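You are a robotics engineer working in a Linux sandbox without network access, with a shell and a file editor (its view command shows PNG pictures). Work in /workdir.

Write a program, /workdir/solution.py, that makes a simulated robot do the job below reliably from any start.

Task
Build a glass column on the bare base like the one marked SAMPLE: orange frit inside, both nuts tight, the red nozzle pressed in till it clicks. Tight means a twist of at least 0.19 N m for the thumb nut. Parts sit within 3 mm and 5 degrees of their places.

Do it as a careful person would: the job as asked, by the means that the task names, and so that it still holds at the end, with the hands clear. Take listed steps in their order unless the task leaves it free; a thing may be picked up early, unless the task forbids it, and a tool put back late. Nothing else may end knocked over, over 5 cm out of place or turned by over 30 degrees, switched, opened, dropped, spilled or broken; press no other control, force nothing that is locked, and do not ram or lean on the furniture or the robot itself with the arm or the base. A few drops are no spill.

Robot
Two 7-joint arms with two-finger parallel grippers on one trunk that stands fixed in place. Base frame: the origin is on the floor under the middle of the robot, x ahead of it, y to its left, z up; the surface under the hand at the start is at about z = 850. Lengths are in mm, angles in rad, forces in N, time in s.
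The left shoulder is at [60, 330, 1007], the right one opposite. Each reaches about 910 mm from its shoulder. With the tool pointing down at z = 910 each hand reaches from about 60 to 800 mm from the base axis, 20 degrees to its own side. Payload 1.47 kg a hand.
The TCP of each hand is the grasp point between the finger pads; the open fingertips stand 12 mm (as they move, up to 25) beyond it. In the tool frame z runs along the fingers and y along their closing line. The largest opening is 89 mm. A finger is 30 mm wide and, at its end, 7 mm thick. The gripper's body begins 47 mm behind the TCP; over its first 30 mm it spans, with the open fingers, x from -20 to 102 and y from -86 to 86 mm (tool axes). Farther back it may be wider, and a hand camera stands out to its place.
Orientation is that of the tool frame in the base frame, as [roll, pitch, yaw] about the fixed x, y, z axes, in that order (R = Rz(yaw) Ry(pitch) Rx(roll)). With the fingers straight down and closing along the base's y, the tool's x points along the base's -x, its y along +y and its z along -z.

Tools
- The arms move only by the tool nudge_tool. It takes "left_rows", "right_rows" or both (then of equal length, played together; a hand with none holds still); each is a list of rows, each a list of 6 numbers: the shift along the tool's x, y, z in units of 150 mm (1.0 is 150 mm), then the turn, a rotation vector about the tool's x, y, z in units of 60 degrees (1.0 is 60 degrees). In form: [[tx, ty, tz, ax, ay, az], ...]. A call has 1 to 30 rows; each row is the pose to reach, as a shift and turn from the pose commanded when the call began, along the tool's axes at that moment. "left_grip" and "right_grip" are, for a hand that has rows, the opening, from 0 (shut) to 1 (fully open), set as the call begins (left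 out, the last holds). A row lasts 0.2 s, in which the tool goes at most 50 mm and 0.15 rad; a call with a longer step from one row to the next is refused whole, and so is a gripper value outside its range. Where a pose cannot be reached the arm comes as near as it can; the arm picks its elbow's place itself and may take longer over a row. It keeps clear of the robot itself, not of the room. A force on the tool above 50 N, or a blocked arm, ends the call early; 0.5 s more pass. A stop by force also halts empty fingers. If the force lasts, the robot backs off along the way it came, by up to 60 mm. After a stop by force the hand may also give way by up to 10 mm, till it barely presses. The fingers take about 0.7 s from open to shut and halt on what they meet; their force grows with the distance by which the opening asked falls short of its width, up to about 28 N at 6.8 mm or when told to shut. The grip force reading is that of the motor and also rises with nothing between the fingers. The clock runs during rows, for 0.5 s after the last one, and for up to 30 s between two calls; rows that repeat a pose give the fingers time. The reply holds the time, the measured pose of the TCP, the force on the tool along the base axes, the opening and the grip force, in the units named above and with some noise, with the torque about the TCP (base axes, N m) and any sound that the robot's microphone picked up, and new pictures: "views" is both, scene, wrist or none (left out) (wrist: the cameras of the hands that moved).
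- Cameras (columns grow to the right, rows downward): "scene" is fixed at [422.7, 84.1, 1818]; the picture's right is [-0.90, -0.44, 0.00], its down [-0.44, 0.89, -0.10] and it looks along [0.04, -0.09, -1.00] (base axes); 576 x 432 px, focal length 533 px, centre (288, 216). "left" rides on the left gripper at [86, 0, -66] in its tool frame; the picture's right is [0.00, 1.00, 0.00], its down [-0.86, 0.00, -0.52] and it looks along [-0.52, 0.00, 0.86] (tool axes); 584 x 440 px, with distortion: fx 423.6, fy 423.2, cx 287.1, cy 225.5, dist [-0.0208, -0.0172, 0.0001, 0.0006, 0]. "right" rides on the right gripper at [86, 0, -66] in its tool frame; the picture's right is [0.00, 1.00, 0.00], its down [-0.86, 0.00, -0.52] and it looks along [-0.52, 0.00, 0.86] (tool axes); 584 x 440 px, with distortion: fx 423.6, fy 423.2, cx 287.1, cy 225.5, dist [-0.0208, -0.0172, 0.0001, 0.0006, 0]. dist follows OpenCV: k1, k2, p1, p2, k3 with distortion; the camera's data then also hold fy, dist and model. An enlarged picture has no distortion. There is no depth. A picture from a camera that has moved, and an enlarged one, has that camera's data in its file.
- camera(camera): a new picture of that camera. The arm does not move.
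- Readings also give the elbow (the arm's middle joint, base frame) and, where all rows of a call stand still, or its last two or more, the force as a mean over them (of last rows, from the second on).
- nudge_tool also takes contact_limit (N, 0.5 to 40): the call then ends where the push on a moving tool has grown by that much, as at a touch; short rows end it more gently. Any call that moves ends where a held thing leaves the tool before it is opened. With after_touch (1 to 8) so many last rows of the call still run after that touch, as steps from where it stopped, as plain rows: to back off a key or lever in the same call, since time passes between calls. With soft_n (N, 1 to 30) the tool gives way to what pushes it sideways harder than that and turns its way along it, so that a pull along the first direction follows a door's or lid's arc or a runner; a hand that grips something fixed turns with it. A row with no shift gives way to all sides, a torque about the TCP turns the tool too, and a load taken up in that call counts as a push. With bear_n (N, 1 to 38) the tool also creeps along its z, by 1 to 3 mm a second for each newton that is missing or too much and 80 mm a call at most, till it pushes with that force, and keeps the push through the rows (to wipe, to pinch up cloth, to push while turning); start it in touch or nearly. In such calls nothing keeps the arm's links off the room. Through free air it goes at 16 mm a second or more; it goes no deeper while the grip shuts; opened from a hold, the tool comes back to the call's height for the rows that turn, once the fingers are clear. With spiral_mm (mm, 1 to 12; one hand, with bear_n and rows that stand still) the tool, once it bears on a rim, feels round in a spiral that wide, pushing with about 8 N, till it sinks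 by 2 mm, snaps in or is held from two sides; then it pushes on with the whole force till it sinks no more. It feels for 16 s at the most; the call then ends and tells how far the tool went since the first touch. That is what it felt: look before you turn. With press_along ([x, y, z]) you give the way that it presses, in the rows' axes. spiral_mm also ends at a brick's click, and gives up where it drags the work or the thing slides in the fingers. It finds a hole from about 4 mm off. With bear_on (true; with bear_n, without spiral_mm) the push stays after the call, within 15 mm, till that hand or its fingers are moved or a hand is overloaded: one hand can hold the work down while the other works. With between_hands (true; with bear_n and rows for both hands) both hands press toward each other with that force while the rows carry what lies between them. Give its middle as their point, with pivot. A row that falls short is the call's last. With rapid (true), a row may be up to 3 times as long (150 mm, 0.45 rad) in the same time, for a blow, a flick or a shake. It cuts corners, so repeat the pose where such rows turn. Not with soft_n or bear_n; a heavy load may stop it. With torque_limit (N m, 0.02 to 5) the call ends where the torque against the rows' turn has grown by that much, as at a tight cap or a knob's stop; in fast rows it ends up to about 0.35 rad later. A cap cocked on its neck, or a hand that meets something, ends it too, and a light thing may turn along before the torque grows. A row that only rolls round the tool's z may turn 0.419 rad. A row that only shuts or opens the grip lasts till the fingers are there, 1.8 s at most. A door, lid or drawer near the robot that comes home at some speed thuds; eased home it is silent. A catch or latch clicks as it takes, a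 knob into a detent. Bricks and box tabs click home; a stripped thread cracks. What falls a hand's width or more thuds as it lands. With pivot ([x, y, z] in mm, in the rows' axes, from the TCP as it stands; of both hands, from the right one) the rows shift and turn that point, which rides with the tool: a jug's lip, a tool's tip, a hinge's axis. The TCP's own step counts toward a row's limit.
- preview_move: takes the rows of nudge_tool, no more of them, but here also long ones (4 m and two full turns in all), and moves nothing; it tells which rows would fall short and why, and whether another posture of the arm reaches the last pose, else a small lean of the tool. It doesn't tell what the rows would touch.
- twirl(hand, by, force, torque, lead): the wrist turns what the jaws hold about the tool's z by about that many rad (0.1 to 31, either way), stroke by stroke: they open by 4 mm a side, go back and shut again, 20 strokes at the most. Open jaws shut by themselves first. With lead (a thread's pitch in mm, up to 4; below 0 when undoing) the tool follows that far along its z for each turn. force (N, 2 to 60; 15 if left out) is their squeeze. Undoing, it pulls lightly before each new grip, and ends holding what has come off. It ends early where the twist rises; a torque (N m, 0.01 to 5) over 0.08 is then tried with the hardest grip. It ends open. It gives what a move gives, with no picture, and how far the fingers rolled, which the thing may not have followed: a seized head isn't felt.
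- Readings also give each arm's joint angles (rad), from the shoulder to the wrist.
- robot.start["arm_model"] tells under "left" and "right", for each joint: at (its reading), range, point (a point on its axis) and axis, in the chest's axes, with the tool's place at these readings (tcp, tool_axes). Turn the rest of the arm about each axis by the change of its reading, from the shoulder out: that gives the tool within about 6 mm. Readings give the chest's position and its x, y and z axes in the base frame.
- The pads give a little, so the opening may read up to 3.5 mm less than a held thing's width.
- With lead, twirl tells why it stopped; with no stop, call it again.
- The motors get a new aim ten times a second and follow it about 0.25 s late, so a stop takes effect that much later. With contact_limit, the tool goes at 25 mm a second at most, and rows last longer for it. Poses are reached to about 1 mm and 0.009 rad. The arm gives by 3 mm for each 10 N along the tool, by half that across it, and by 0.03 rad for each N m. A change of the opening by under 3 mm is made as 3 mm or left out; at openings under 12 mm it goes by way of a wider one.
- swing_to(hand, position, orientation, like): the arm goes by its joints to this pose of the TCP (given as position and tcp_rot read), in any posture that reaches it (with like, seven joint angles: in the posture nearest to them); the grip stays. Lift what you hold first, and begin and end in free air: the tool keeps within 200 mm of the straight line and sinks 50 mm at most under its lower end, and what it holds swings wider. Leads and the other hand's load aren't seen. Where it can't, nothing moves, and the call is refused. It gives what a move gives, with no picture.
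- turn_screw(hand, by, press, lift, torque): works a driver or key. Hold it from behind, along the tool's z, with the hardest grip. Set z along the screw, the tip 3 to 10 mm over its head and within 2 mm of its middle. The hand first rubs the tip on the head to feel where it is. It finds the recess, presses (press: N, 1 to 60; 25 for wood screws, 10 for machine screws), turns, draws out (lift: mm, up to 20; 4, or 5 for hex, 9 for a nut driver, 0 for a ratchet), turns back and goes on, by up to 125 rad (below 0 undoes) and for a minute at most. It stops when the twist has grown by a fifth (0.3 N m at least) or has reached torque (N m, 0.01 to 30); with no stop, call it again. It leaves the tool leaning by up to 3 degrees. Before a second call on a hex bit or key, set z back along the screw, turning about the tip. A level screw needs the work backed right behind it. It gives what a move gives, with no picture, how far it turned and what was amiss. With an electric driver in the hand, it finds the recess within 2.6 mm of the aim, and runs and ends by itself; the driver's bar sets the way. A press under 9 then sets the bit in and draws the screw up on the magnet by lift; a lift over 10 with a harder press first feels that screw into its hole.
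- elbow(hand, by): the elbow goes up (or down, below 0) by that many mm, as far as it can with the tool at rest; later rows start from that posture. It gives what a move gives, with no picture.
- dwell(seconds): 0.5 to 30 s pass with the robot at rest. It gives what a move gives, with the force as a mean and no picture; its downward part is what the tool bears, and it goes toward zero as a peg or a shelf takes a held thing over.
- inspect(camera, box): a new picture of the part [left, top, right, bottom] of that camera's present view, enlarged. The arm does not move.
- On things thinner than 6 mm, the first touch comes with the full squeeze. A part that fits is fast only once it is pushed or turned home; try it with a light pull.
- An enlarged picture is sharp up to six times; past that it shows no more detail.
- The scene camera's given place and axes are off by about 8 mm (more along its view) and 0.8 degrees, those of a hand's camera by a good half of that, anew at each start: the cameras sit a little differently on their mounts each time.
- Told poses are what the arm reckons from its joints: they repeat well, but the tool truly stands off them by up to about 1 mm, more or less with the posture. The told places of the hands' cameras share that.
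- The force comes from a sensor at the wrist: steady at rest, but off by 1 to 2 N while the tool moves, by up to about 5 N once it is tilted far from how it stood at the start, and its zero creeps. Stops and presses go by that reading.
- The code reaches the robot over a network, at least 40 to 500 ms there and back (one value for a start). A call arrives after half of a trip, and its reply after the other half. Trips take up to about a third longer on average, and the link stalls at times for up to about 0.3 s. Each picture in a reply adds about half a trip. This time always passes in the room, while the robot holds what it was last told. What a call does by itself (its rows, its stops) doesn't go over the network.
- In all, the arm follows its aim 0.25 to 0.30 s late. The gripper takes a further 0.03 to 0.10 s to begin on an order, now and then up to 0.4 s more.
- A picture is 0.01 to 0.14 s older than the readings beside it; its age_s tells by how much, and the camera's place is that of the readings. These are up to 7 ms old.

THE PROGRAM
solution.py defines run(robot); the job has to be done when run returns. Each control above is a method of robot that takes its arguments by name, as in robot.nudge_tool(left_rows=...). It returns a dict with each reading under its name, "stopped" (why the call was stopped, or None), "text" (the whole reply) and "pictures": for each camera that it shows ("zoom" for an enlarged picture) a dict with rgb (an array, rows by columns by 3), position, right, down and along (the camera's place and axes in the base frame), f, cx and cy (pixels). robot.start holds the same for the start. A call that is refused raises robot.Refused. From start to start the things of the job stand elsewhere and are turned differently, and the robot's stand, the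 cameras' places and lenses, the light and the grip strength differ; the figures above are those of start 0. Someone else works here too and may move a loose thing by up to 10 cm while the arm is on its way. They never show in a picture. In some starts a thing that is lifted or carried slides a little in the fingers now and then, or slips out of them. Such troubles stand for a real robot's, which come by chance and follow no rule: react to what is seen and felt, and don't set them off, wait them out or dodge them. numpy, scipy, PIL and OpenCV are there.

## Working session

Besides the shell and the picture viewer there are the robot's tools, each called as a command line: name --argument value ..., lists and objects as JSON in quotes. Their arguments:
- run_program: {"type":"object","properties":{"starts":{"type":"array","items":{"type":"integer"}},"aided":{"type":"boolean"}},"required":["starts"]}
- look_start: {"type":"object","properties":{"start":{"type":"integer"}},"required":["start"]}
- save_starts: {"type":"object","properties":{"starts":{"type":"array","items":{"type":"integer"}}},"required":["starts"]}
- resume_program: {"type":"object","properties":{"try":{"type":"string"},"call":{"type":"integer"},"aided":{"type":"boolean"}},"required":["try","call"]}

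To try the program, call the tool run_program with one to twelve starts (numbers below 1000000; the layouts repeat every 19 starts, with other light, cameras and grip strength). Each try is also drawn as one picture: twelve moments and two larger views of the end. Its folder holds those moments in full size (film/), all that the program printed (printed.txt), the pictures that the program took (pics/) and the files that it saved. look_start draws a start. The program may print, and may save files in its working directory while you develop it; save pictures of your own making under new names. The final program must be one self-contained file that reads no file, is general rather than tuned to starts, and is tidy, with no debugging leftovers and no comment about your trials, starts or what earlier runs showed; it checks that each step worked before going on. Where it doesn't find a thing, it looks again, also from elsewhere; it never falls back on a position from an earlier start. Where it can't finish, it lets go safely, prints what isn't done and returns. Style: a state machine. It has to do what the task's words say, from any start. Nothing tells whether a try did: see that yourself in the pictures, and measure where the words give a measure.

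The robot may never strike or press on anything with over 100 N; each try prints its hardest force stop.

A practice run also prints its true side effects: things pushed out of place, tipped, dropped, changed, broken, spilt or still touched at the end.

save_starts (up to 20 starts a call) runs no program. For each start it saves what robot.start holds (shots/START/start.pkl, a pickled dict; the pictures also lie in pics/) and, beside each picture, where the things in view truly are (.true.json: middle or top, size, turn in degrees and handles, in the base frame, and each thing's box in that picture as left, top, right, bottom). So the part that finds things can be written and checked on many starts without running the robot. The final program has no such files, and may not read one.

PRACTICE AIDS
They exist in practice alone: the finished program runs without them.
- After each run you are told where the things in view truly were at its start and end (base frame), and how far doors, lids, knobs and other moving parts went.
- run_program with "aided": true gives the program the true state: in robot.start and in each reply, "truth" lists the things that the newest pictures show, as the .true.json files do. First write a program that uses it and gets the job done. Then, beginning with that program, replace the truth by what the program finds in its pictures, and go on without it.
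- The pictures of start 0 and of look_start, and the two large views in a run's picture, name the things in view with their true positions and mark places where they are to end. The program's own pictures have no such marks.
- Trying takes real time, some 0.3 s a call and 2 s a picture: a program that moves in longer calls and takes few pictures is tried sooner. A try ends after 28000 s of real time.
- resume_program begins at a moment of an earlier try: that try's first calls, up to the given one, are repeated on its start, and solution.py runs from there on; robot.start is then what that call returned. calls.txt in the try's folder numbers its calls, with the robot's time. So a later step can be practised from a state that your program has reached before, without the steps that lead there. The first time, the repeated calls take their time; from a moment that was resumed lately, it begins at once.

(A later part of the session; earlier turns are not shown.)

```bash
cd /workdir; cat src/80_job.py
```

```text
# ---------------------------------------------------------------------------
# The job.
# ---------------------------------------------------------------------------

# Where each hand looks in a survey: so far behind the bench's edge and out to its own side,
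# toward that azimuth and down at that elevation.
SURVEY = ((170, 80, 0, 58), (160, 260, 55, 60), (140, 400, 75, 66), (150, 260, 115, 68),
          (280, 240, 180, 86), (280, 30, 205, 88), (130, 110, 240, 74), (170, 120, 290, 58))
MOST_ATTEMPTS = 12      # at any one step
HELD_PUSH = 19.0        # N; a harder push makes the nozzle slide in the fingers
FIRM_PUSH = 27.0        # N; more than any push fit needs
SNUG_TWIST = 0.12       # N m; too little to spin the base on the bench


class State(enum.Enum):
    """Each state is carried out by the method of ColumnBuilder that bears its name."""
    SURVEY = enum.auto()
    PLAN = enum.auto()
    SEARCH = enum.auto()
    PICK = enum.auto()
    SET_DOWN = enum.auto()
    INSERT = enum.auto()
    CHECK = enum.auto()
    SCREW = enum.auto()
    TIGHTEN = enum.auto()
    PRESS = enum.auto()
    RECOVER = enum.auto()
    FINISH = enum.auto()
    DONE = enum.auto()


class ColumnBuilder:
    def __init__(self, robot):
        self.link, self.bench = Link(robot), Bench()
        self.arms = [Arm(self.link, side, self.bench) for side in ("left", "right")]
        self.arm = self.arms[0]     # the one at work; the other is parked
        self.fitting = self.part = self.planner = self.transfer = None
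        self.placed = False         # the part is on its host, but not yet known to be home
        self.calibrated = self.nuts_tight = self.pressed = self.clicked = False
        self.attempts = 0
        self.insertions = 0         # tried with the present grip

    def run(self):
        state = State.SURVEY
        while state is not State.DONE:
            state = self.step(state)

    def step(self, state):
        try:
            return getattr(self, state.name.lower())()
        except Setback as setback:
            print(f"{state.name}: {setback}")
            self.bench.mishaps.append(self.arm.pose)
            self.attempts += 1
            return State.RECOVER if self.attempts < MOST_ATTEMPTS else State.FINISH

    # ----- What the states share -----

    @property
    def host(self):
        return self.bench.host(self.fitting)

    @property
    def holding(self):
        return any(arm.load for arm in self.arms)

    def use(self, arm):
        for other in self.arms:
            if other is not arm:
                other.park()
        self.arm = arm
        return arm

    def look_over_bench(self, arm):
        """Pictures of the arm's half of the bench, from other places at each new attempt."""
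        self.use(arm)
        views = []
        for ahead, aside, azimuth, elevation in SURVEY:
            target = np.array([self.bench.near_edge + ahead, arm.sign * aside, self.bench.level])
            target += min(self.attempts, 2) * 20 * heading(2.4 * self.attempts)
            arm.travel(looking(target, 410 if elevation > 80 else 430,
                               arm.sign * azimuth * DEG, elevation * DEG))
            views.append(arm.look())
        return views

    def easiest(self, choices, drawback=lambda tool: 0):
        """Of several lists of tool poses, the arm and the list that strain the least."""
        def cost(choice):
            arm, tools = choice
            rolling = abs(arm.reach.posture(tools[0]) - arm.posture)[-1]
            return (sum(arm.reach.strain(tool) + drawback(tool) for tool in tools)
                    + 0.5 * rolling + 6 * (arm is not self.arm))

        arm, tools = min(itertools.product(self.arms, choices), key=cost)
        if cost((arm, tools)) == np.inf:
            raise Setback("the column is out of reach")
        return self.use(arm), tools

    def look_at_host(self, level):
        """Two pictures of that level over the host, from a side where nothing is in the way."""
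        others = self.bench.relief(without=[self.host, self.part])
        target = apply(self.host.pose, level * Z)
        across = azimuth_of(self.host.pose[:3, 1])
        distance = (self.bench.skyline.ceiling + 85 - target[2]) / np.sin(56 * DEG)
        arm, tools = self.easiest(
            [[looking(target, max(distance, 190), across + (side + skew + aside) * DEG, 56 * DEG, roll)
              for aside in (-20, 20)]
             for side, skew, roll in lattice((0, 180), (0, -25, 25), np.arange(4) * np.pi / 2)],
            lambda tool: 15 * others.hides(target, (tool @ MOUNT)[:3, 3]))
        views = []
        for tool in tools:
            arm.travel(tool)
            if arm.opening < 70:
                arm.grip(FULL_OPENING)
            views.append(arm.look())
        self.sight(self.host, views)
        return views

    def sight(self, thing, views):
        if thing is self.bench.base:
            self.bench.sight_base(views)
        else:
            self.bench.sight_part(thing, views)
        if not thing.score:
            raise Setback(f"the {thing.kind.name} is not where it was")

    def sight_load(self, view):
        """Measure how the part sits in the fingers."""
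        arm, kind = self.arm, self.arm.load.kind
        arm.load = fit_in_hand(arm.load, view)
        if kind is RING:
            held = convincing(arm.load) or arm.read("grasp_force") > 0.8
        else:
            held = arm.opening > arm.load.width - 3.5
        if not held:
            if arm.read("grasp_force") > 2:     # something is still caught in the fingers
                self.lay_aside()
            arm.load = None
            raise Setback(f"the {kind.name} is not in the fingers")

    def let_go(self):
        arm = self.arm
        self.part.pose = arm.pose @ arm.load.pose
        arm.grip(self.planner.roomy_opening(arm, arm.load, arm.pose))
        arm.load = None
        arm.creep(arm.reach.eased(backed_off(arm.pose)))
        arm.rise()

    def lay_aside(self):
        """Lower the part onto the roomiest spot, just as it is held."""
        arm = self.arm
        tool = shifted(arm.pose, self.planner.free_spots[0] - apply(arm.pose, arm.load.middle))
        arm.travel(tool)
        arm.feel(pose(tool[:3, 3], arm.pose[:3, :3]))
        self.let_go()

    def over_seat(self, height):
        """The tool pose that holds the part so high over its seat."""
        part = shifted(self.bench.seat(self.fitting), height * Z) @ self.transfer.goal
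        return part @ inverse(self.arm.load.pose)

    def height_over_seat(self):
        return apply(self.arm.pose, self.arm.load.middle)[2] - self.bench.seat(self.fitting)[2, 3]

    def ensure_insertable(self):
        if self.planner.insert_cost(self.arm, self.arm.load, self.over_seat(0)) == np.inf:
            raise Setback(f"the {self.part.kind.name} has shifted too far in the fingers")

    def slide_on(self):
        """Lower the part along what guides it, feeling round where it sticks. Tells whether it is on."""
        arm, fitting = self.arm, self.fitting
        arm.settle(self.over_seat(fitting.entry + 4))
        idle_force = arm.force
        arm.feel(self.over_seat(fitting.entry - 5))
        if self.height_over_seat() > fitting.entry - 2.5:
            arm.bear(6, spiral_mm=3)
        for force in (4, 6):
            if self.height_over_seat() > fitting.release + 1.5:
                arm.feel(shifted(arm.pose, ((fitting.release or -2.5) - self.height_over_seat()) * Z), force)
        if self.height_over_seat() > fitting.slide + 1:
            arm.bear(6, spiral_mm=2)
        on = self.height_over_seat() <= fitting.slide + 1
        arm.relax(idle_force)
        return on

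    def plug_in(self):
        """Push the nozzle into its port. Tells whether it is in.

        Feeling round would tip it in the fingers, so it is lifted and set down a little aside instead.
        """
        arm, above = self.arm, self.fitting.entry + 4
        for miss in range(10):
            self.ensure_insertable()
            arm.settle(shifted(self.over_seat(above), 0.9 * np.sqrt(miss) * heading(2.4 * miss)))
            idle_force = arm.force
            arm.feel(shifted(arm.pose, -9 * Z))
            self.press_till_click(idle_force, HELD_PUSH, self.over_seat(-2.5)[2, 3])
            arm.relax(idle_force)
            if self.clicked:
                return True
            self.sight_load(arm.look())
            if self.height_over_seat() < 4.5 and angle((arm.pose @ arm.load.pose)[:3, 2], Z) < 7 * DEG:
                return True
            arm.shift((above + 2 - self.height_over_seat()) * Z)
            self.sight_load(arm.look())
        return False

    def press_till_click(self, idle_force, hardest, lowest):
        """Push down in small steps, giving way sideways."""
        self.link.heard = ""
        for _ in range(25):
            push = self.arm.force - idle_force
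            if self.link.heard_click or push[2] > hardest or self.arm.pose[2, 3] < lowest:
                break
            self.arm.shift(GIVE[0] * flat(push) - 1.2 * Z)
        self.clicked |= self.link.heard_click

    def reach_round_nut(self, middle, tip_level, sense=1):
        """Set open fingers round a nut on the column, rolled back to leave room for turning."""
        position = apply(self.bench.base.pose, middle) + (tip_level + tip_reach(NUT.width)) * Z
        arm, _ = self.easiest([[hanging(position, azimuth * DEG)] for azimuth in range(-90, 91, 45)])
        tool = hanging(position, azimuth_of(position - arm.reach.shoulder) + 1.3 * sense)
        arm.travel(tool)
        arm.grip(NUT.width + 11)
        arm.creep(tool)
        arm.settle(tool)
        return arm

    def turn_nut(self, side, sense):
        """Give a nut one stroke, pressing down so that the base stays. Tells whether it resisted."""
        arm = self.reach_round_nut(side * ROD_X * X + NUT_HOME * Z, -1, sense)
        idle_force, idle_twist = arm.force, arm.read("wrist_torque")[2]
        arm.grip(0)
        arm.bear(8)
        twist = arm.read("wrist_torque")[2] - idle_twist
        arm.nudge([turning(sense * 0.07 * row * Z) for row in range(1, 31)],
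                  bear_n=8, torque_limit=float(max(TIGHT_TWIST - sense * twist, SNUG_TWIST)))
        resisted = "torque" in (self.link.reply["stopped"] or "")
        arm.relax(idle_force)
        arm.grip(NUT.width + 11)
        arm.rise()
        return resisted

    # ----- The states -----

    def survey(self):
        for arm in self.arms:
            arm.park()
            arm.grip(FULL_OPENING)
        picture = self.link.robot.camera(camera="scene")["pictures"]["scene"]
        self.bench.near_edge = sighted_edge(picture, self.bench.level)
        views_by_hand = [self.look_over_bench(arm) for arm in self.arms]
        calibrate(self.bench, views_by_hand, [arm.opening for arm in self.arms])
        self.calibrated = True
        self.bench.take_stock(sum(views_by_hand, []))
        self.bench.map_clutter(sum(views_by_hand, []))
        return State.PLAN

    def search(self):
        """Look the whole bench over again, since something has been moved or has fallen."""
        views = [view for arm in self.arms for view in self.look_over_bench(arm)]
        self.bench.take_stock(views, [self.part] if self.holding or self.placed else [])
        self.bench.map_clutter(views)
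        if self.missing():
            raise Setback(f"the {self.missing().kind.name} is nowhere to be seen")
        return State.PLAN

    def missing(self):
        """A thing that the next step needs and whose place is not known."""
        needed = [self.bench.base, self.host]
        if not (self.holding or self.placed):
            needed.append(self.bench.part(self.fitting.kind))
        return next((thing for thing in needed if not thing.score), None)

    def plan(self):
        bench = self.bench
        if len(bench.fitted) == len(FITTINGS) or self.attempts >= MOST_ATTEMPTS:
            return State.FINISH
        if not (self.holding or self.placed):
            self.fitting = bench.next_fitting()
            self.part = bench.part(self.fitting.kind)
            self.placed = self.part.kind is RING and bench.ring_on_outlet
        if self.missing():
            return State.SEARCH
        if self.fitting.kind is NOZZLE and not self.nuts_tight:
            return State.TIGHTEN
        if self.placed:
            return State.CHECK
        self.planner = Planner(bench, self.arms, self.part, self.fitting)
        bench.skyline = self.planner.relief
        self.transfer = self.planner.choose(regrip=self.holding and self.insertions >= 2)
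        if not self.transfer:
            self.part.score = 0.0
            raise Setback(f"there is no safe way to move the {self.part.kind.name}")
        if not self.holding:
            return State.PICK
        if self.transfer.direct:
            self.transfer.goal = inverse(bench.seat(self.fitting)) @ self.transfer.goal
            return State.INSERT
        return State.SET_DOWN

    def pick(self):
        arm, load, part = self.use(self.transfer.arm), self.transfer.load, self.part
        part.pose = self.transfer.source

        def over_part(distance):
            return backed_off(part.pose @ inverse(load.pose), distance)

        def sight_part(views):
            self.sight(part, views)
            if angle(part.pose[:3, 2], self.transfer.source[:3, 2]) > 20 * DEG:
                raise Setback(f"the {part.kind.name} lies otherwise than it seemed")

        arm.travel(overlooking(over_part(0), part.middle))
        arm.grip(self.planner.roomy_opening(arm, load, over_part(0)))
        views = [arm.look()]
        sight_part(views)
        arm.travel(over_part(HOVER))
        arm.creep(over_part(HOVER))
        sight_part(views + [arm.look()])
        fingertips = apply(over_part(0), fingers(round(load.width)).corners)[:, 2].min()
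        arm.settle(over_part(min(np.vstack(part.hulls())[:, 2].max() - fingertips + 4, HOVER)))
        arm.feel(over_part(0))
        if arm.pose[2, 3] > over_part(2.5)[2, 3]:
            raise Setback(f"the fingers met something beside the {part.kind.name}")
        arm.grip(load.width - part.kind.squeeze)
        off = apply(inverse(arm.pose), part.middle) - load.middle
        arm.load = dataclasses.replace(load, pose=shifted(load.pose, off * (X + Z)))
        part.score, self.insertions = 0.0, 0
        arm.creep(shifted(arm.pose, HOVER * Z))
        self.sight_load(arm.look())
        return State.PLAN

    def set_down(self):
        """Put the part on a free spot, from which it can be taken in a better way."""
        arm = self.use(self.transfer.arm)
        arm.travel(self.transfer.goal @ inverse(arm.load.pose))
        self.sight_load(arm.look())
        tool = self.transfer.goal @ inverse(arm.load.pose)
        if self.planner.set_down_cost(arm, arm.load, tool) == np.inf:
            raise Setback(f"the {self.part.kind.name} has shifted too far in the fingers")
        arm.travel(tool)
        arm.creep(shifted(tool, 8 * Z))
        arm.feel(shifted(tool, -3 * Z))
        self.let_go()
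        self.part.score = 1.0
        self.attempts += 1
        return State.PLAN

    def insert(self):
        arm, fitting = self.use(self.transfer.arm), self.fitting
        self.insertions += 1
        views = []
        for side in (-1, 1):
            tool = overlooking(self.over_seat(0), self.bench.seat(fitting)[:3, 3] + fitting.entry * Z)
            arm.travel(shifted(tool, 45 * side * tool[:3, 1]))
            views.append(arm.look())
        self.sight_load(views[-1])
        self.sight(self.host, views)
        self.ensure_insertable()
        arm.travel(self.over_seat(fitting.entry + 10))
        arm.creep(self.over_seat(fitting.entry + 10))
        views.insert(0, arm.look())
        self.sight_load(views[0])
        self.sight(self.host, views)
        if not (self.plug_in() if fitting.kind is NOZZLE else self.slide_on()):
            raise Setback(f"the {fitting.kind.name} does not go onto its seat")
        self.placed, self.pressed = True, False
        self.let_go()
        return State.CHECK

    def check(self):
        """See whether the part sits in its place."""
        bench, fitting, part = self.bench, self.fitting, self.part
        views = self.look_at_host(fitting.seat[2])
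        seen = fit_on_host(fitting, self.host.pose, views)
        part.pose, part.score = seen.pose, 0.0
        off = apply(inverse(self.host.pose), seen.middle) - fitting.seat
        in_line = convincing(seen) and length(flat(off)) < 3 and seen.tilt < 27 * DEG
        if part.kind is NUT:
            home = fitting.seat[2] + off[2] < NUT_HOME + 3.2
            if in_line and not home and off[2] < 3:
                return State.SCREW
        elif part.kind is RING:     # on the column, the tube takes it the rest of the way
            home = off[2] < 4 or self.host is bench.base
        else:
            home = abs(off[2]) < 2.5 and seen.tilt < 5 * DEG and (self.clicked or part.kind is not NOZZLE)
        if part.kind in (RING, NOZZLE) and in_line and not (home or self.pressed):
            return State.PRESS
        self.placed = False
        if part.kind is RING:
            bench.ring_on_outlet = in_line and home
        if not (in_line and home):
            part.score = seen.score * convincing(seen)
            raise Setback(f"the {part.kind.name} does not sit in its place")
        if self.host is bench.base:
            bench.fitted.append(fitting)
            bench.loose.remove(part)
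            bench.mishaps, self.attempts = [], 0
        return State.PLAN

    def screw(self):
        """Run a nut down, but not quite: one nut alone would tip the block under it."""
        base, seat = self.bench.base, self.fitting.seat
        height = apply(inverse(base.pose), self.part.middle)[2]
        height = seat[2] if height > seat[2] - 0.8 else height - 1
        self.attempts += 1
        for _ in range(2):
            to_go = 2 * np.pi * (height - NUT_HOME - 0.6) / THREAD_PITCH
            if to_go < 1:
                break
            arm = self.reach_round_nut(flat(seat) + height * Z, -3)
            before = arm.pose
            self.link.call("twirl", hand=arm.side, by=float(min(to_go, 17)), lead=THREAD_PITCH,
                           torque=SNUG_TWIST)
            base.pose = shifted(base.pose, 0.7 * flat(step_between(before, arm.pose)[:3]))    # it is dragged
            height -= THREAD_PITCH * self.link.reply["fingers rolled"] / (2 * np.pi)
            if self.link.reply["stopped"]:
                if height > NUT_HOME + 1.5 and self.bench.fitted[-1].kind is NUT:
                    for _ in range(3):      # the other nut has tipped the block against this one
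                        self.turn_nut(-np.sign(seat[0]), -1)
                break
        self.arm.rise()
        return State.PLAN

    def tighten(self):
        """Turn the nuts in turns until both have resisted twice."""
        resisted = 0
        for stroke in range(30):
            if stroke % 6 == 5:
                self.look_at_host(NUT_HOME)
            resisted = resisted + 1 if self.turn_nut((-1) ** stroke, 1) else 0
            if resisted == 4:
                self.look_at_host(NUT_HOME)
                self.nuts_tight, self.attempts = True, 0
                return State.PLAN
        raise Setback("the thumb nuts do not get tight")

    def press(self):
        """Push a part home with the fingertips: shut on the nozzle, astride the spigot on the ring."""
        kind, seat = self.part.kind, self.bench.seat(self.fitting)
        opening = 19 if kind is RING else 0
        top = apply(seat, kind.solid.corners[:, 2].max() * Z)
        proud = np.vstack(self.part.hulls())[:, 2].max() - top[2]
        others = self.bench.relief(without=[self.host, self.part])
        self.pressed = True
        arm, [tool] = self.easiest(
            [[hanging(top + tip_reach(opening) * Z, azimuth * DEG)] for azimuth in range(0, 360, 30)],
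            lambda tool: others.crowding(apply(tool, hand(opening).skin)))
        arm.grip(opening)
        arm.travel(shifted(tool, (proud + 15) * Z))
        arm.settle(shifted(tool, (proud + 5) * Z))
        idle_force = arm.force
        arm.feel(shifted(tool, -2 * Z), 6)
        if kind is NOZZLE:
            self.press_till_click(idle_force, FIRM_PUSH, tool[2, 3] - 5)
            for radius in (2, 3.5):     # rocking frees one that has stuck askew
                if not self.link.heard_click and arm.pose[2, 3] > tool[2, 3] - 5:
                    arm.bear(18, [radius * min(row, 29 - row, 6) / 6 * heading(row / 2) for row in range(30)])
            self.clicked |= self.link.heard_click
        elif arm.pose[2, 3] > tool[2, 3] + 3:
            arm.bear(8, spiral_mm=2)
            arm.feel(shifted(arm.pose, (tool[2, 3] - 2 - arm.pose[2, 3]) * Z), 6)
        arm.relax(idle_force)
        arm.shift(20 * Z)
        return State.PLAN

    def recover(self):
        """Get into free air and see whether the part is still held."""
        self.arm.rise()
        if self.arm.load:
            self.sight_load(self.arm.look())
        return State.PLAN if self.calibrated else State.SURVEY

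    def finish(self):
        """Put down what is still held, take the hands away and tell what is not done."""
        with contextlib.suppress(Setback):
            self.transfer = self.holding and self.planner.to_bench([])
            if self.transfer:
                self.set_down()
        with contextlib.suppress(Setback):
            if self.holding:
                self.lay_aside()
        for arm in self.arms:
            with contextlib.suppress(Setback):
                arm.park()
        undone = [f"{fitting.kind.name} not fitted" for fitting in FITTINGS[len(self.bench.fitted):]]
        undone += [] if self.nuts_tight else ["nuts not tight"]
        print(f"Not done: {', '.join(undone)}." if undone else "The column is built.")
        return State.DONE


def run(robot):
    ColumnBuilder(robot).run()
```

```bash
cd /workdir; cat src/50_bench.py; cat src/60_arm.py
```

```text
# ---------------------------------------------------------------------------
# What is known about the bench.
# ---------------------------------------------------------------------------

TALLEST = 240.0     # what is not known about a place is taken to be this high


def convincing(thing, share=1.0):
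    """Glass and steel rods show fewer of their edges than other things do."""
    return thing.score > share * {TUBE: 0.2, BASE: 0.25}.get(thing.kind, 0.35)


def sighted_edge(picture, level):
    """The x of the bench's near edge: where the scene camera's picture turns to the darker floor."""
    view, places = View(picture, Camera()), np.arange(560, 150, -5)
    lines = view.project(lattice(places, np.arange(-400, 400, 5), [level])).reshape(len(places), -1, 2)
    light = np.ma.array(sample(blur(view.rgb, 1), lines).mean(-1), mask=~view.shows(lines))
    light = np.ma.median(light, axis=1)
    return places[12 + np.ma.argmax(light[12:] < 0.85 * light[9:-3])]


class Relief:
    """The height of everything on the bench, as it is and widened by some margins."""

    GRID = Grid(1.0)

    def __init__(self, level, hulls, clutter=None):
        self.ceiling = level + 175      # higher than a finished column
        known = np.full(self.GRID.shape, level, np.float32)
        for corners in sorted(hulls, key=lambda corners: corners[:, 2].max()):
            fill_hull(known, self.GRID.cells(corners)[:, ::-1], corners[:, 2].max())
        self.layers = [known]
        if clutter is not None:
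            for growth in (2, 4, 8):
                self.layers.append(dilate(np.maximum(self.layers[-1], clutter + np.float32(level)), growth))

    def carrying_height(self):
        """A part is carried well clear of everything, but no higher."""
        widened = cv2.dilate(self.layers[-1], np.ones((61, 61), np.uint8))
        return np.clip(widened + 20, self.ceiling - 120, self.ceiling)

    def cells(self, points):
        cells = np.clip(np.rint(self.GRID.cells(points)), 0, np.array(self.GRID.shape) - 1)
        return tuple(cells.astype(int).T)

    def gaps(self, points):
        """How far the points could sink together, for each of the margins."""
        cells = self.cells(points)
        return np.array([(points[:, 2] - layer[cells]).min() for layer in self.layers])

    def crowding(self, points):
        """What it costs to come near things; infinite where a known one is in the way."""
        known, *widened = np.maximum(-self.gaps(points), 0)
        return np.inf if known else (np.sign(widened) + np.divide(widened, 20)) @ [3, 1, 0.3]

    def hides(self, target, eye):
        """Whether something known stands between the eye and the place round the target."""
        rays = np.linspace(target + lattice(*[(-30, -15, 0, 15, 30)] * 2, [15]), eye, 60)
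        return self.gaps(rays.reshape(-1, 3))[0] < 0

    def lift(self, points, carrying):
        """How far the points must rise to be in free air."""
        floor = self.carrying_height[self.cells(points)] if carrying else self.ceiling
        return max((floor - points[:, 2]).max(), 15 - self.gaps(points)[-1])


class Bench:
    def __init__(self):
        self.level = 850.0
        self.near_edge = 0.0
        self.base, self.sample, self.board = (Thing(kind, np.eye(4)) for kind in (BASE, BASE, BOARD))
        self.loose = [Thing(fitting.kind, np.eye(4)) for fitting in FITTINGS]
        self.fitted = []            # the fittings that are done
        self.ring_on_outlet = False
        self.mishaps = []           # the tool poses at which something went wrong
        self.clutter = np.full(Relief.GRID.shape, TALLEST, np.float32)     # of unknown things
        self.skyline = self.relief()

    def part(self, kind):
        """A loose part of that kind. One that lies askew goes first, while there is more room."""
        return max((part for part in self.loose if part.kind is kind),
                   key=lambda part: (part.score > 0, part.tilt))

    def next_fitting(self):
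        if not (self.fitted or self.ring_on_outlet) and self.part(OUTLET).tilt < 3 * DEG:
            return RING_ON_OUTLET
        return FITTINGS[len(self.fitted)]

    def host(self, fitting):
        return self.part(OUTLET) if fitting is RING_ON_OUTLET else self.base

    def seat(self, fitting):
        """The pose in which a part is to rest, straight under the place where it enters."""
        host = self.host(fitting).pose
        entrance = apply(host, fitting.seat + fitting.entry * Z)
        return pose(entrance - fitting.entry * Z, turn(azimuth_of(host[:3, 0]) * Z))

    def hulls(self, without=()):
        shapes = [(self.base, assembly(self.fitted)), (self.sample, assembly(FITTINGS))]
        shapes += [(thing, thing.kind.solid) for thing in (self.board, *self.loose)]
        return [hull for thing, solid in shapes if thing.score and thing not in without
                for hull in solid.hulls(thing.pose)]

    def relief(self, without=()):
        return Relief(self.level, self.hulls(without), self.clutter)

    def candidates(self, kind, views):
        """Things of that kind that the views show, resting on what has been found so far."""
        ground = Relief(self.level, self.hulls())

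        def hover(kind, place):
            points = apply(place, kind.solid.skin)
            return max(ground.gaps(points)[0], 0) + min(points[:, 2].min() - self.level, 0)

        def lies_free(thing):
            points = apply(thing.pose, kind.solid.skin)
            return np.mean(points[:, 2] > ground.layers[0][ground.cells(points)]) > 0.4

        spots = colour_spots(kind, views, self.level)[:10 if kind.colour == "black" else 6]
        return filter(lies_free, [recognise(kind, spot, views, hover) for spot in spots])

    def is_sample(self, base, views):
        """A column is the one that stood there before; else the sample has what ours still lacks."""
        for known in (self.base, self.sample):
            if length(base.middle - known.middle) < 40:
                return known is self.sample
        lacking = FITTINGS[4 if len(self.fitted) < 4 else -1]
        points = apply(base.pose, lacking.seat + 0.6 * lacking.kind.solid.skin)
        pixels = [view.project(points) for view in views]
        seen = np.concatenate([sample(np.float32(view.mask(lacking.kind.colour)), at[None])[0, view.shows(at)]
                               for view, at in zip(views, pixels)])
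        return seen.sum() > 0.2 * len(seen)

    @staticmethod
    def assign(things, candidates):
        """Give each thing the best candidate of its kind whose place no other one takes up."""
        for found in sorted(candidates, key=lambda found: -found.score):
            taken = any(thing.score and length(flat(thing.middle - found.middle)) < 12
                        for thing in things)
            wanted = [thing for thing in things if thing.kind is found.kind and not thing.score]
            if wanted and not taken and convincing(found, 0.65):
                wanted[0].pose, wanted[0].score = found.pose, found.score

    def sight_base(self, views):
        """Refine the base's pose; it counts as missing unless the last view shows it."""
        base = self.base
        solid = assembly(self.fitted[:2])
        for fitting in self.fitted:
            if fitting.kind is INLET:       # it hides the rest, and all that follows goes onto it
                solid = INLET.solid.moved(fitting.seat)
        guess = pose(flat(base.middle) + (self.level + PLATE.half[2]) * Z,
                     turn(azimuth_of(base.pose[:3, 0]) * Z))
        guess = track(solid, guess, views, may_turn=True)
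        base.pose, _ = fit_edges(solid, guess, views, leeway(5, 1.5, 0.003, 0.1))
        base.score = edge_support(solid, base.pose, views[-1:])
        base.score *= convincing(base, 0.8)

    def sight_part(self, part, views):
        """Refine a loose part's pose; it counts as missing unless the last view shows it."""
        kind = part.kind
        guess = track(kind.solid, part.pose, views, may_turn=not kind.round or part.tilt > 10 * DEG)
        part.pose = right_way_up(kind, refit(kind, guess, views).pose, views)
        gap = Relief(self.level, self.hulls(self.loose)).gaps(apply(part.pose, kind.solid.skin))[0]
        if abs(gap) < 4:
            part.pose = refit(kind, shifted(part.pose, -gap * Z), views, rise=0.03).pose
        part.score = edge_support(kind.solid, part.pose, views[-1:])
        part.score *= convincing(part)

    def take_stock(self, views, elsewhere=()):
        """Find everything anew, but for parts that are known to be elsewhere."""
        parts = [part for part in self.loose if part not in elsewhere]
        things = (self.board, self.base, self.sample, *parts)
        board, base, model, *unmoved = [
            refit(thing.kind, thing.pose, views_of(thing.kind, thing.middle, views)) for thing in things]
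        for thing in things:
            thing.score = 0.0
        self.assign([self.board], [board, *find_slabs(BOARD, views, self.level)])
        bases = [base, model, *find_slabs(BASE, views, self.level)]
        self.assign([self.sample], [base for base in bases if self.is_sample(base, views)])
        self.assign([self.base], [base for base in bases if not self.is_sample(base, views)])
        if self.base.score:
            near = views_of(BASE, self.base.middle, views)
            self.sight_base(near[::-1])
            self.base.pose = max((self.base.pose, self.base.pose @ turning(np.pi * Z)),
                                 key=lambda place: edge_support(assembly(self.fitted), place, near))
        for round_ones in (False, True):
            group = [part for part in parts if part.kind.round == round_ones]
            self.assign(group, unmoved + [found for kind in dict.fromkeys(part.kind for part in group)
                                          for found in self.candidates(kind, views)])

    def map_clutter(self, views):
        """Carve out the space through which bare bench or known things were seen."""
        grid, levels = Grid(5.0), self.level + np.arange(10, TALLEST + 1, 10)
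        bare = grid.gather(views, [view.mask("bench") for view in views], [self.level])[0]
        top = bare > 0.7 * grid.gather(views, [view.clear for view in views], [self.level])[0] + 0.1
        row, column = np.argwhere(ndimage.binary_opening(top, iterations=4)).min(0, initial=999) + 2
        tiles = (grid.point((row, column), self.level)
                 + 100 * (lattice(range(7), range(13), [0])[:, None] + lattice((0, 1), (0, 1), [0])))
        on_bench, empty = [view.silhouette(tiles, 1) for view in views], []
        for view, telling in zip(views, on_bench):
            edges = np.hypot(*[length(slope) for slope in view.slopes]) > 5 * GRAIN
            known = view.silhouette(self.hulls(), 7)
            other = (ndimage.binary_opening(~view.mask("bench")) | edges) & telling & view.clear & ~known
            other = ndimage.binary_fill_holes(dilate(np.uint8(other), 4))       # glass shows only its rim
            empty.append(telling & (known | ~other))
        free, seen = (grid.gather(views, images, levels) for images in (empty, on_bench))
        stacked = np.logical_and.accumulate(free <= 0.3 * seen + 0.1).sum(0)
        stacked[:row + 2] = stacked[:, :column + 2] = 0
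        solid = dilate(np.uint8(stacked > 4), 2) * (stacked > 1)      # shadows and stains stay low
        self.clutter = np.kron(10 * stacked * solid, np.ones((5, 5))).astype(np.float32)
        self.skyline = self.relief()


# ---------------------------------------------------------------------------
# The arms.
# ---------------------------------------------------------------------------

FULL_OPENING = 88.9
HOVER = 35.0                            # the hand takes its last look at a part from this far off
GIVE = np.array([0.15, 0.15, 0.3])      # mm for each newton, along the tool's axes


class Setback(Exception):
    """A step did not go as it should."""


def hanging(position, azimuth):
    """The tool pointing down, with its camera on that side."""
    return pose(position, turn(azimuth * Z) @ turn(np.pi * X))


def overlooking(tool, place):
    """The tool set upright over a place, so that its camera sees it past the fingers."""
    return hanging(place + HOVER * Z, azimuth_of(tool[:3, 1]) + np.pi / 2)


def backed_off(tool, distance=HOVER):
    """The pose after the open fingers have slid off a part by the steepest way."""
    return shifted(tool, distance * unit(Z - tool[2, 1] * tool[:3, 1]))


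def looking(target, distance, azimuth, elevation, roll=0.0):
    """The tool pose from which its camera looks at the target."""
    along = heading(azimuth) * np.cos(elevation) - Z * np.sin(elevation)
    right = turn(roll * along) @ heading(azimuth + np.pi / 2)
    camera = pose(target - distance * along, np.c_[right, np.cross(along, right), along])
    return camera @ inverse(MOUNT)


class Reach:
    """The geometry of an arm, and the posture that suits each pose of its tool.

    Each joint turns the axis of the joint before it into that of the joint after it.
    """

    # The lengths of the upper arm, the forearm and the hand, each with its offset to the side.
    UPPER, FORE, HAND = (293.0, 52.5), (342.5, -77.5), (247.0, -76.0)
    TOO_AWKWARD = 100.0

    def __init__(self, model, chest):
        self.shoulder = np.add(chest, model["point"][0])
        self.senses = np.resize([model["axis"][0][2], 1], 7)    # one arm mirrors the other
        self.limits = np.array(model["range"]).T
        self.limits[:, 5] = -1.3, 2.6                           # beyond, the hand meets the forearm

    @staticmethod
    def limb(size, way, hinge):
        return size[0] * way + size[1] * np.cross(hinge, way)

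    def place(self, posture):
        """The tool's pose, and the middles of the forearm's bulges."""
        axes = [Y, Z]
        for joint in posture * self.senses:
            axes.append(revolve(axes[-2], axes[-1], joint))
        upper_way, elbow_hinge, fore_way, wrist_hinge, way, side = axes[3:]
        elbow = self.shoulder + self.limb(self.UPPER, upper_way, elbow_hinge)
        forearm = self.limb(self.FORE, fore_way, elbow_hinge)
        position = elbow + forearm + self.limb(self.HAND, way, wrist_hinge)
        bulges = np.array([(0.3, -75), (0.3, 75), (0.7, -35), (0.7, 35), (1, -20), (1, 20)])
        return (pose(position, np.c_[np.cross(way, side), -side, way]),
                elbow + bulges @ [forearm, elbow_hinge])

    def postures(self, tool):
        """The elbow-up postures for a pose, or for each of several, and how awkward they are."""
        side, way, position = -tool[..., None, :3, 1], tool[..., None, :3, 2], tool[..., None, :3, 3]
        wrist_hinge = revolve(side, way, np.arange(-165, 166, 6) * DEG)
        span = position - self.limb(self.HAND, way, wrist_hinge) - self.shoulder
        stretch, toward = length(span), unit(span)
        upper, fore = np.hypot(*self.UPPER), np.hypot(*self.FORE)
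        rise, dip = (np.arccos(np.clip((stretch ** 2 + a ** 2 - b ** 2) / (2 * stretch * a), -1, 1))
                     + np.arctan(abs(size[1] / size[0]))
                     for a, b, size in ((upper, fore, self.UPPER), (fore, upper, self.FORE)))
        across = np.cross(wrist_hinge, toward)
        sine = dot(wrist_hinge, toward) / np.tan(dip) / np.maximum(length(across), 1e-6)
        upward = np.sign(across[..., 2])
        over = revolve(upward[..., None] * unit(across), toward, upward * np.arcsin(np.clip(sine, -1, 1)))
        elbow_hinge = np.cross(over, toward)
        upper_way, fore_way = revolve(toward, elbow_hinge, -rise), revolve(toward, elbow_hinge, dip)
        shoulder_hinge = unit(np.cross(Z, upper_way))
        shoulder_hinge *= np.sign(dot(shoulder_hinge, elbow_hinge))[..., None]
        axes = (Y, Z, shoulder_hinge, upper_way, elbow_hinge, fore_way, wrist_hinge, way, side)
        joints = np.stack([angle_about(axis, a, b) for a, axis, b in zip(axes, axes[1:], axes[2:])], -1)
        room = np.minimum(joints - self.limits[0], self.limits[1] - joints)
        room[..., 3] = np.minimum(upper + fore + 6 - stretch, stretch - 230) / 100
        swivel = angle(elbow_hinge, np.cross(Z, toward))
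        strain = (3 * (np.maximum(0.9 - room, 0) ** 2).sum(-1) + swivel ** 2
                  + joints[..., 2::2] ** 2 @ [0.5, 0.1, 0.1])
        from_other_arm = length(flat(span) + 2 * self.shoulder * Y)
        faults = np.maximum([abs(sine) - 0.95, 0.15 - room.min(-1), swivel - 0.8,
                             1 - from_other_arm / 265], 0).sum(0)
        return joints * self.senses, strain + self.TOO_AWKWARD * (np.sign(faults) + faults)

    def posture(self, tool):
        postures, strains = self.postures(tool)
        return postures[strains.argmin()]

    def strain(self, tool):
        """How awkward a pose is, or each of several; infinite if it is out of reach."""
        lean, least = angle(tool[..., :3, 2], -Z), self.postures(tool)[1].min(-1)
        return np.where((lean < 100 * DEG) & (least < self.TOO_AWKWARD), least + 1.5 * lean, np.inf)

    def eased(self, tool):
        """The pose, leaning away from the shoulder as far as it must to be in reach."""
        axis = unit(np.cross(tool[:3, 2], tool[:3, 3] - self.shoulder))
        leaning = (nudged(tool, np.r_[0, 0, 0, lean * DEG * axis]) for lean in range(45))
        return next((tool for tool in leaning if self.strain(tool) < np.inf), tool)


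class Link:
    """The robot, with its latest readings and the sounds that it has heard."""

    def __init__(self, robot):
        self.robot, self.reply, self.heard = robot, robot.start, ""

    def call(self, control, **arguments):
        try:
            self.reply = getattr(self.robot, control)(**arguments)
        except self.robot.Refused as refusal:
            raise Setback(f"the robot refused a call: {refusal}") from refusal
        self.heard += str(self.reply.get("heard", ""))

    @property
    def heard_click(self):
        return "snap" in self.heard or "click" in self.heard


class Arm:
    def __init__(self, link, side, bench):
        self.link, self.side, self.bench = link, side, bench
        self.reach = Reach(link.reply["arm_model"][side], link.reply["chest position"])
        self.sign = np.sign(self.reach.shoulder[1])
        self.camera = Camera()
        self.load = None

    def read(self, name):
        return np.array(self.link.reply[f"{self.side}_{name}"], float)

    @property
    def pose(self):
        rotation = Rotation.from_euler("xyz", self.read("tcp_rot")).as_matrix()
        return pose(self.read("position"), rotation)

    @property
    def posture(self):
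        return self.read("joint angles")

    @property
    def opening(self):
        return float(self.read("grip_width"))

    @property
    def force(self):
        return self.read("ft_force")

    def bulk(self, tool, opening, load=None):
        """Points on the outside of the hand, its load and the forearm."""
        bulges = self.reach.place(self.reach.posture(tool))[1]
        points = [apply(tool, hand(round(opening)).skin), *bulges[:, None] + BULGE.corners]
        if load:
            points.append(apply(tool @ load.pose, load.kind.solid.skin))
        return np.vstack(points)

    def raised(self, tool, opening, load):
        """The pose straight above at which the hand and its load are clear of everything."""
        return shifted(tool, max(self.bench.skyline.lift(self.bulk(tool, opening, load), load), 0) * Z)

    def nudge(self, steps, **options):
        """Play poses given in the present tool frame. Tells whether a limit asked for ended it."""
        rows = [np.r_[step[:3, 3] / 150, turn_vector(step[:3, :3]) / (60 * DEG)].tolist()
                for step in steps]
        self.link.call("nudge_tool", **{f"{self.side}_rows": rows}, **options)
        return bool(self.link.reply["stopped"])

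    def follow(self, corners, step, **options):
        """Go from pose to pose in straight lines. Tells whether the hand was stopped."""
        poses = [self.pose]
        for corner in corners:
            start, whole = poses[-1], step_between(poses[-1], corner)
            count = int(max(length(whole[:3]) / step, length(whole[3:]) / 0.14)) + 1
            poses += [nudged(start, share * whole) for share in np.arange(1, count + 1) / count]
        stopped = any(self.nudge(inverse(self.pose) @ poses[first:first + 30], **options)
                      for first in range(1, len(poses), 30))
        miss = step_between(self.pose, poses[-1])
        if not stopped and (length(miss[:3]) > 10 or length(miss[3:]) > 0.1):
            raise Setback(f"the {self.side} hand fell short of a pose")
        return stopped

    def move(self, *corners, step=40, **options):
        if self.follow(corners, step, **options):
            raise Setback(f"the {self.side} hand was {self.link.reply['stopped']}")

    def creep(self, target):
        """Move slowly where room is tight; nothing should be touched."""
        self.move(target, step=10, contact_limit=5)

    def feel(self, target, force=3.0):
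        """Move toward a pose in short steps. Tells whether something was touched."""
        step = max(length(target[:3, 3] - self.pose[:3, 3]) / 29, 1.5)
        return self.follow([target], step, contact_limit=force)

    def shift(self, by):
        self.nudge([pose(by @ self.pose[:3, :3])] * 2)

    def settle(self, target):
        """Aim again till the hand stands well over the pose. Small steps tend to overshoot."""
        for _ in range(4):
            miss = step_between(self.pose, target)
            if length(miss[:2]) < 0.4 and abs(miss[2]) < 1.5 and length(miss[3:]) < 0.01:
                break
            self.creep(nudged(self.pose, miss * (0.6 if length(miss[:3]) < 2 else 1)))

    def free_way(self, tool, opening):
        """Points that the hand passes on its way to and from a pose."""
        return np.vstack([self.bulk(shifted(tool, 1.5 * Z), opening), self.bulk(backed_off(tool), opening)])

    def rise(self):
        """Go straight up into free air."""
        above = self.raised(self.pose, self.opening, self.load)
        if above[2, 3] > self.pose[2, 3] + 3:
            self.move(self.reach.eased(above), step=12)

    def way_to(self, posture, carrying):
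        """The poses that the joints pass on their way to a posture, and the heights at which they are free."""
        way = np.array([self.reach.place(between)[0] for between in np.linspace(self.posture, posture, 9)])
        lifts = [self.bench.skyline.lift(self.bulk(tool, self.opening, self.load), carrying) for tool in way]
        return way, way[:, 2, 3] + lifts

    def carry(self, posture):
        way, free = self.way_to(posture, carrying=True)
        way[:, 2, 3] = np.maximum(way[:, 2, 3], ndimage.maximum_filter1d(free, 3))
        self.move(*map(self.reach.eased, way), step=24)

    def swing(self, posture, carrying):
        way, free = self.way_to(posture, carrying)
        heights = way[:, 2, 3]
        sag = np.linspace(heights[0], heights[-1], len(way)) - heights
        way[:, 2, 3] = np.maximum(heights, max(free) + max(sag))
        first, last = self.reach.eased(way[0]), self.reach.eased(way[-1])
        if first[2, 3] > self.pose[2, 3] + 6:
            self.move(first, step=24)
        self.link.call("swing_to", hand=self.side, position=last[:3, 3].tolist(), like=posture.tolist(),
                       orientation=Rotation.from_matrix(last[:3, :3]).as_euler("xyz").tolist())
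        if self.link.reply["stopped"]:
            raise Setback(f"the {self.side} hand was {self.link.reply['stopped']}")

    def travel(self, target):
        """Go over everything on the bench to a pose, or to free air above it.

        Swinging by the joints keeps the elbow up. A load is carried slowly ahead of each swing,
        unless the wrist is too straight to follow a line.
        """
        self.rise()
        start, end = self.posture, self.reach.posture(self.reach.eased(target))
        strides = [0.7, 0.7, 1, 1, 0.5, 0.5, 1.6] if self.load else [0.7, 0.7, 1, 1, 1, 1, 6]
        for posture in np.linspace(start, end, int(max(abs(end - start) / strides)) + 2)[1:]:
            carrying = self.load and min(self.posture[5], posture[5]) > 0.7
            if carrying:
                self.carry(posture)
            self.swing(posture, carrying)

    def park(self):
        place = hanging(self.reach.shoulder + [160, 220 * self.sign, 145], 0)
        if length(flat(place[:3, 3] - self.pose[:3, 3])) > 20:
            self.travel(place)

    def grip(self, opening):
        """Closing fingers overshoot, so they are given time to come to rest."""
        self.nudge([np.eye(4)] * (4 if opening < self.opening else 1),
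                   **{f"{self.side}_grip": float(np.clip(opening / FULL_OPENING, 0, 1))})

    def bear(self, force, shifts=(0 * X,) * 4, **options):
        """Push straight down, at rest or while going through some shifts."""
        self.nudge([pose(shift @ self.pose[:3, :3]) for shift in shifts],
                   bear_n=force, press_along=(-self.pose[2, :3]).tolist(), **options)

    def relax(self, idle_force):
        """Give way to what pushes on the hand, so that it doesn't jump when the fingers open."""
        axes = self.pose[:3, :3]
        push = (self.force - idle_force) @ axes
        if length(push) > 2:
            self.shift(axes @ (GIVE * push))

    def look(self):
        self.nudge([np.eye(4)], views="wrist")
        covers = fingers(round(self.opening)).hulls(np.eye(4)) + (self.load.hulls() if self.load else [])
        return View(self.link.reply["pictures"][self.side], self.camera, self.read("position"), covers)
```

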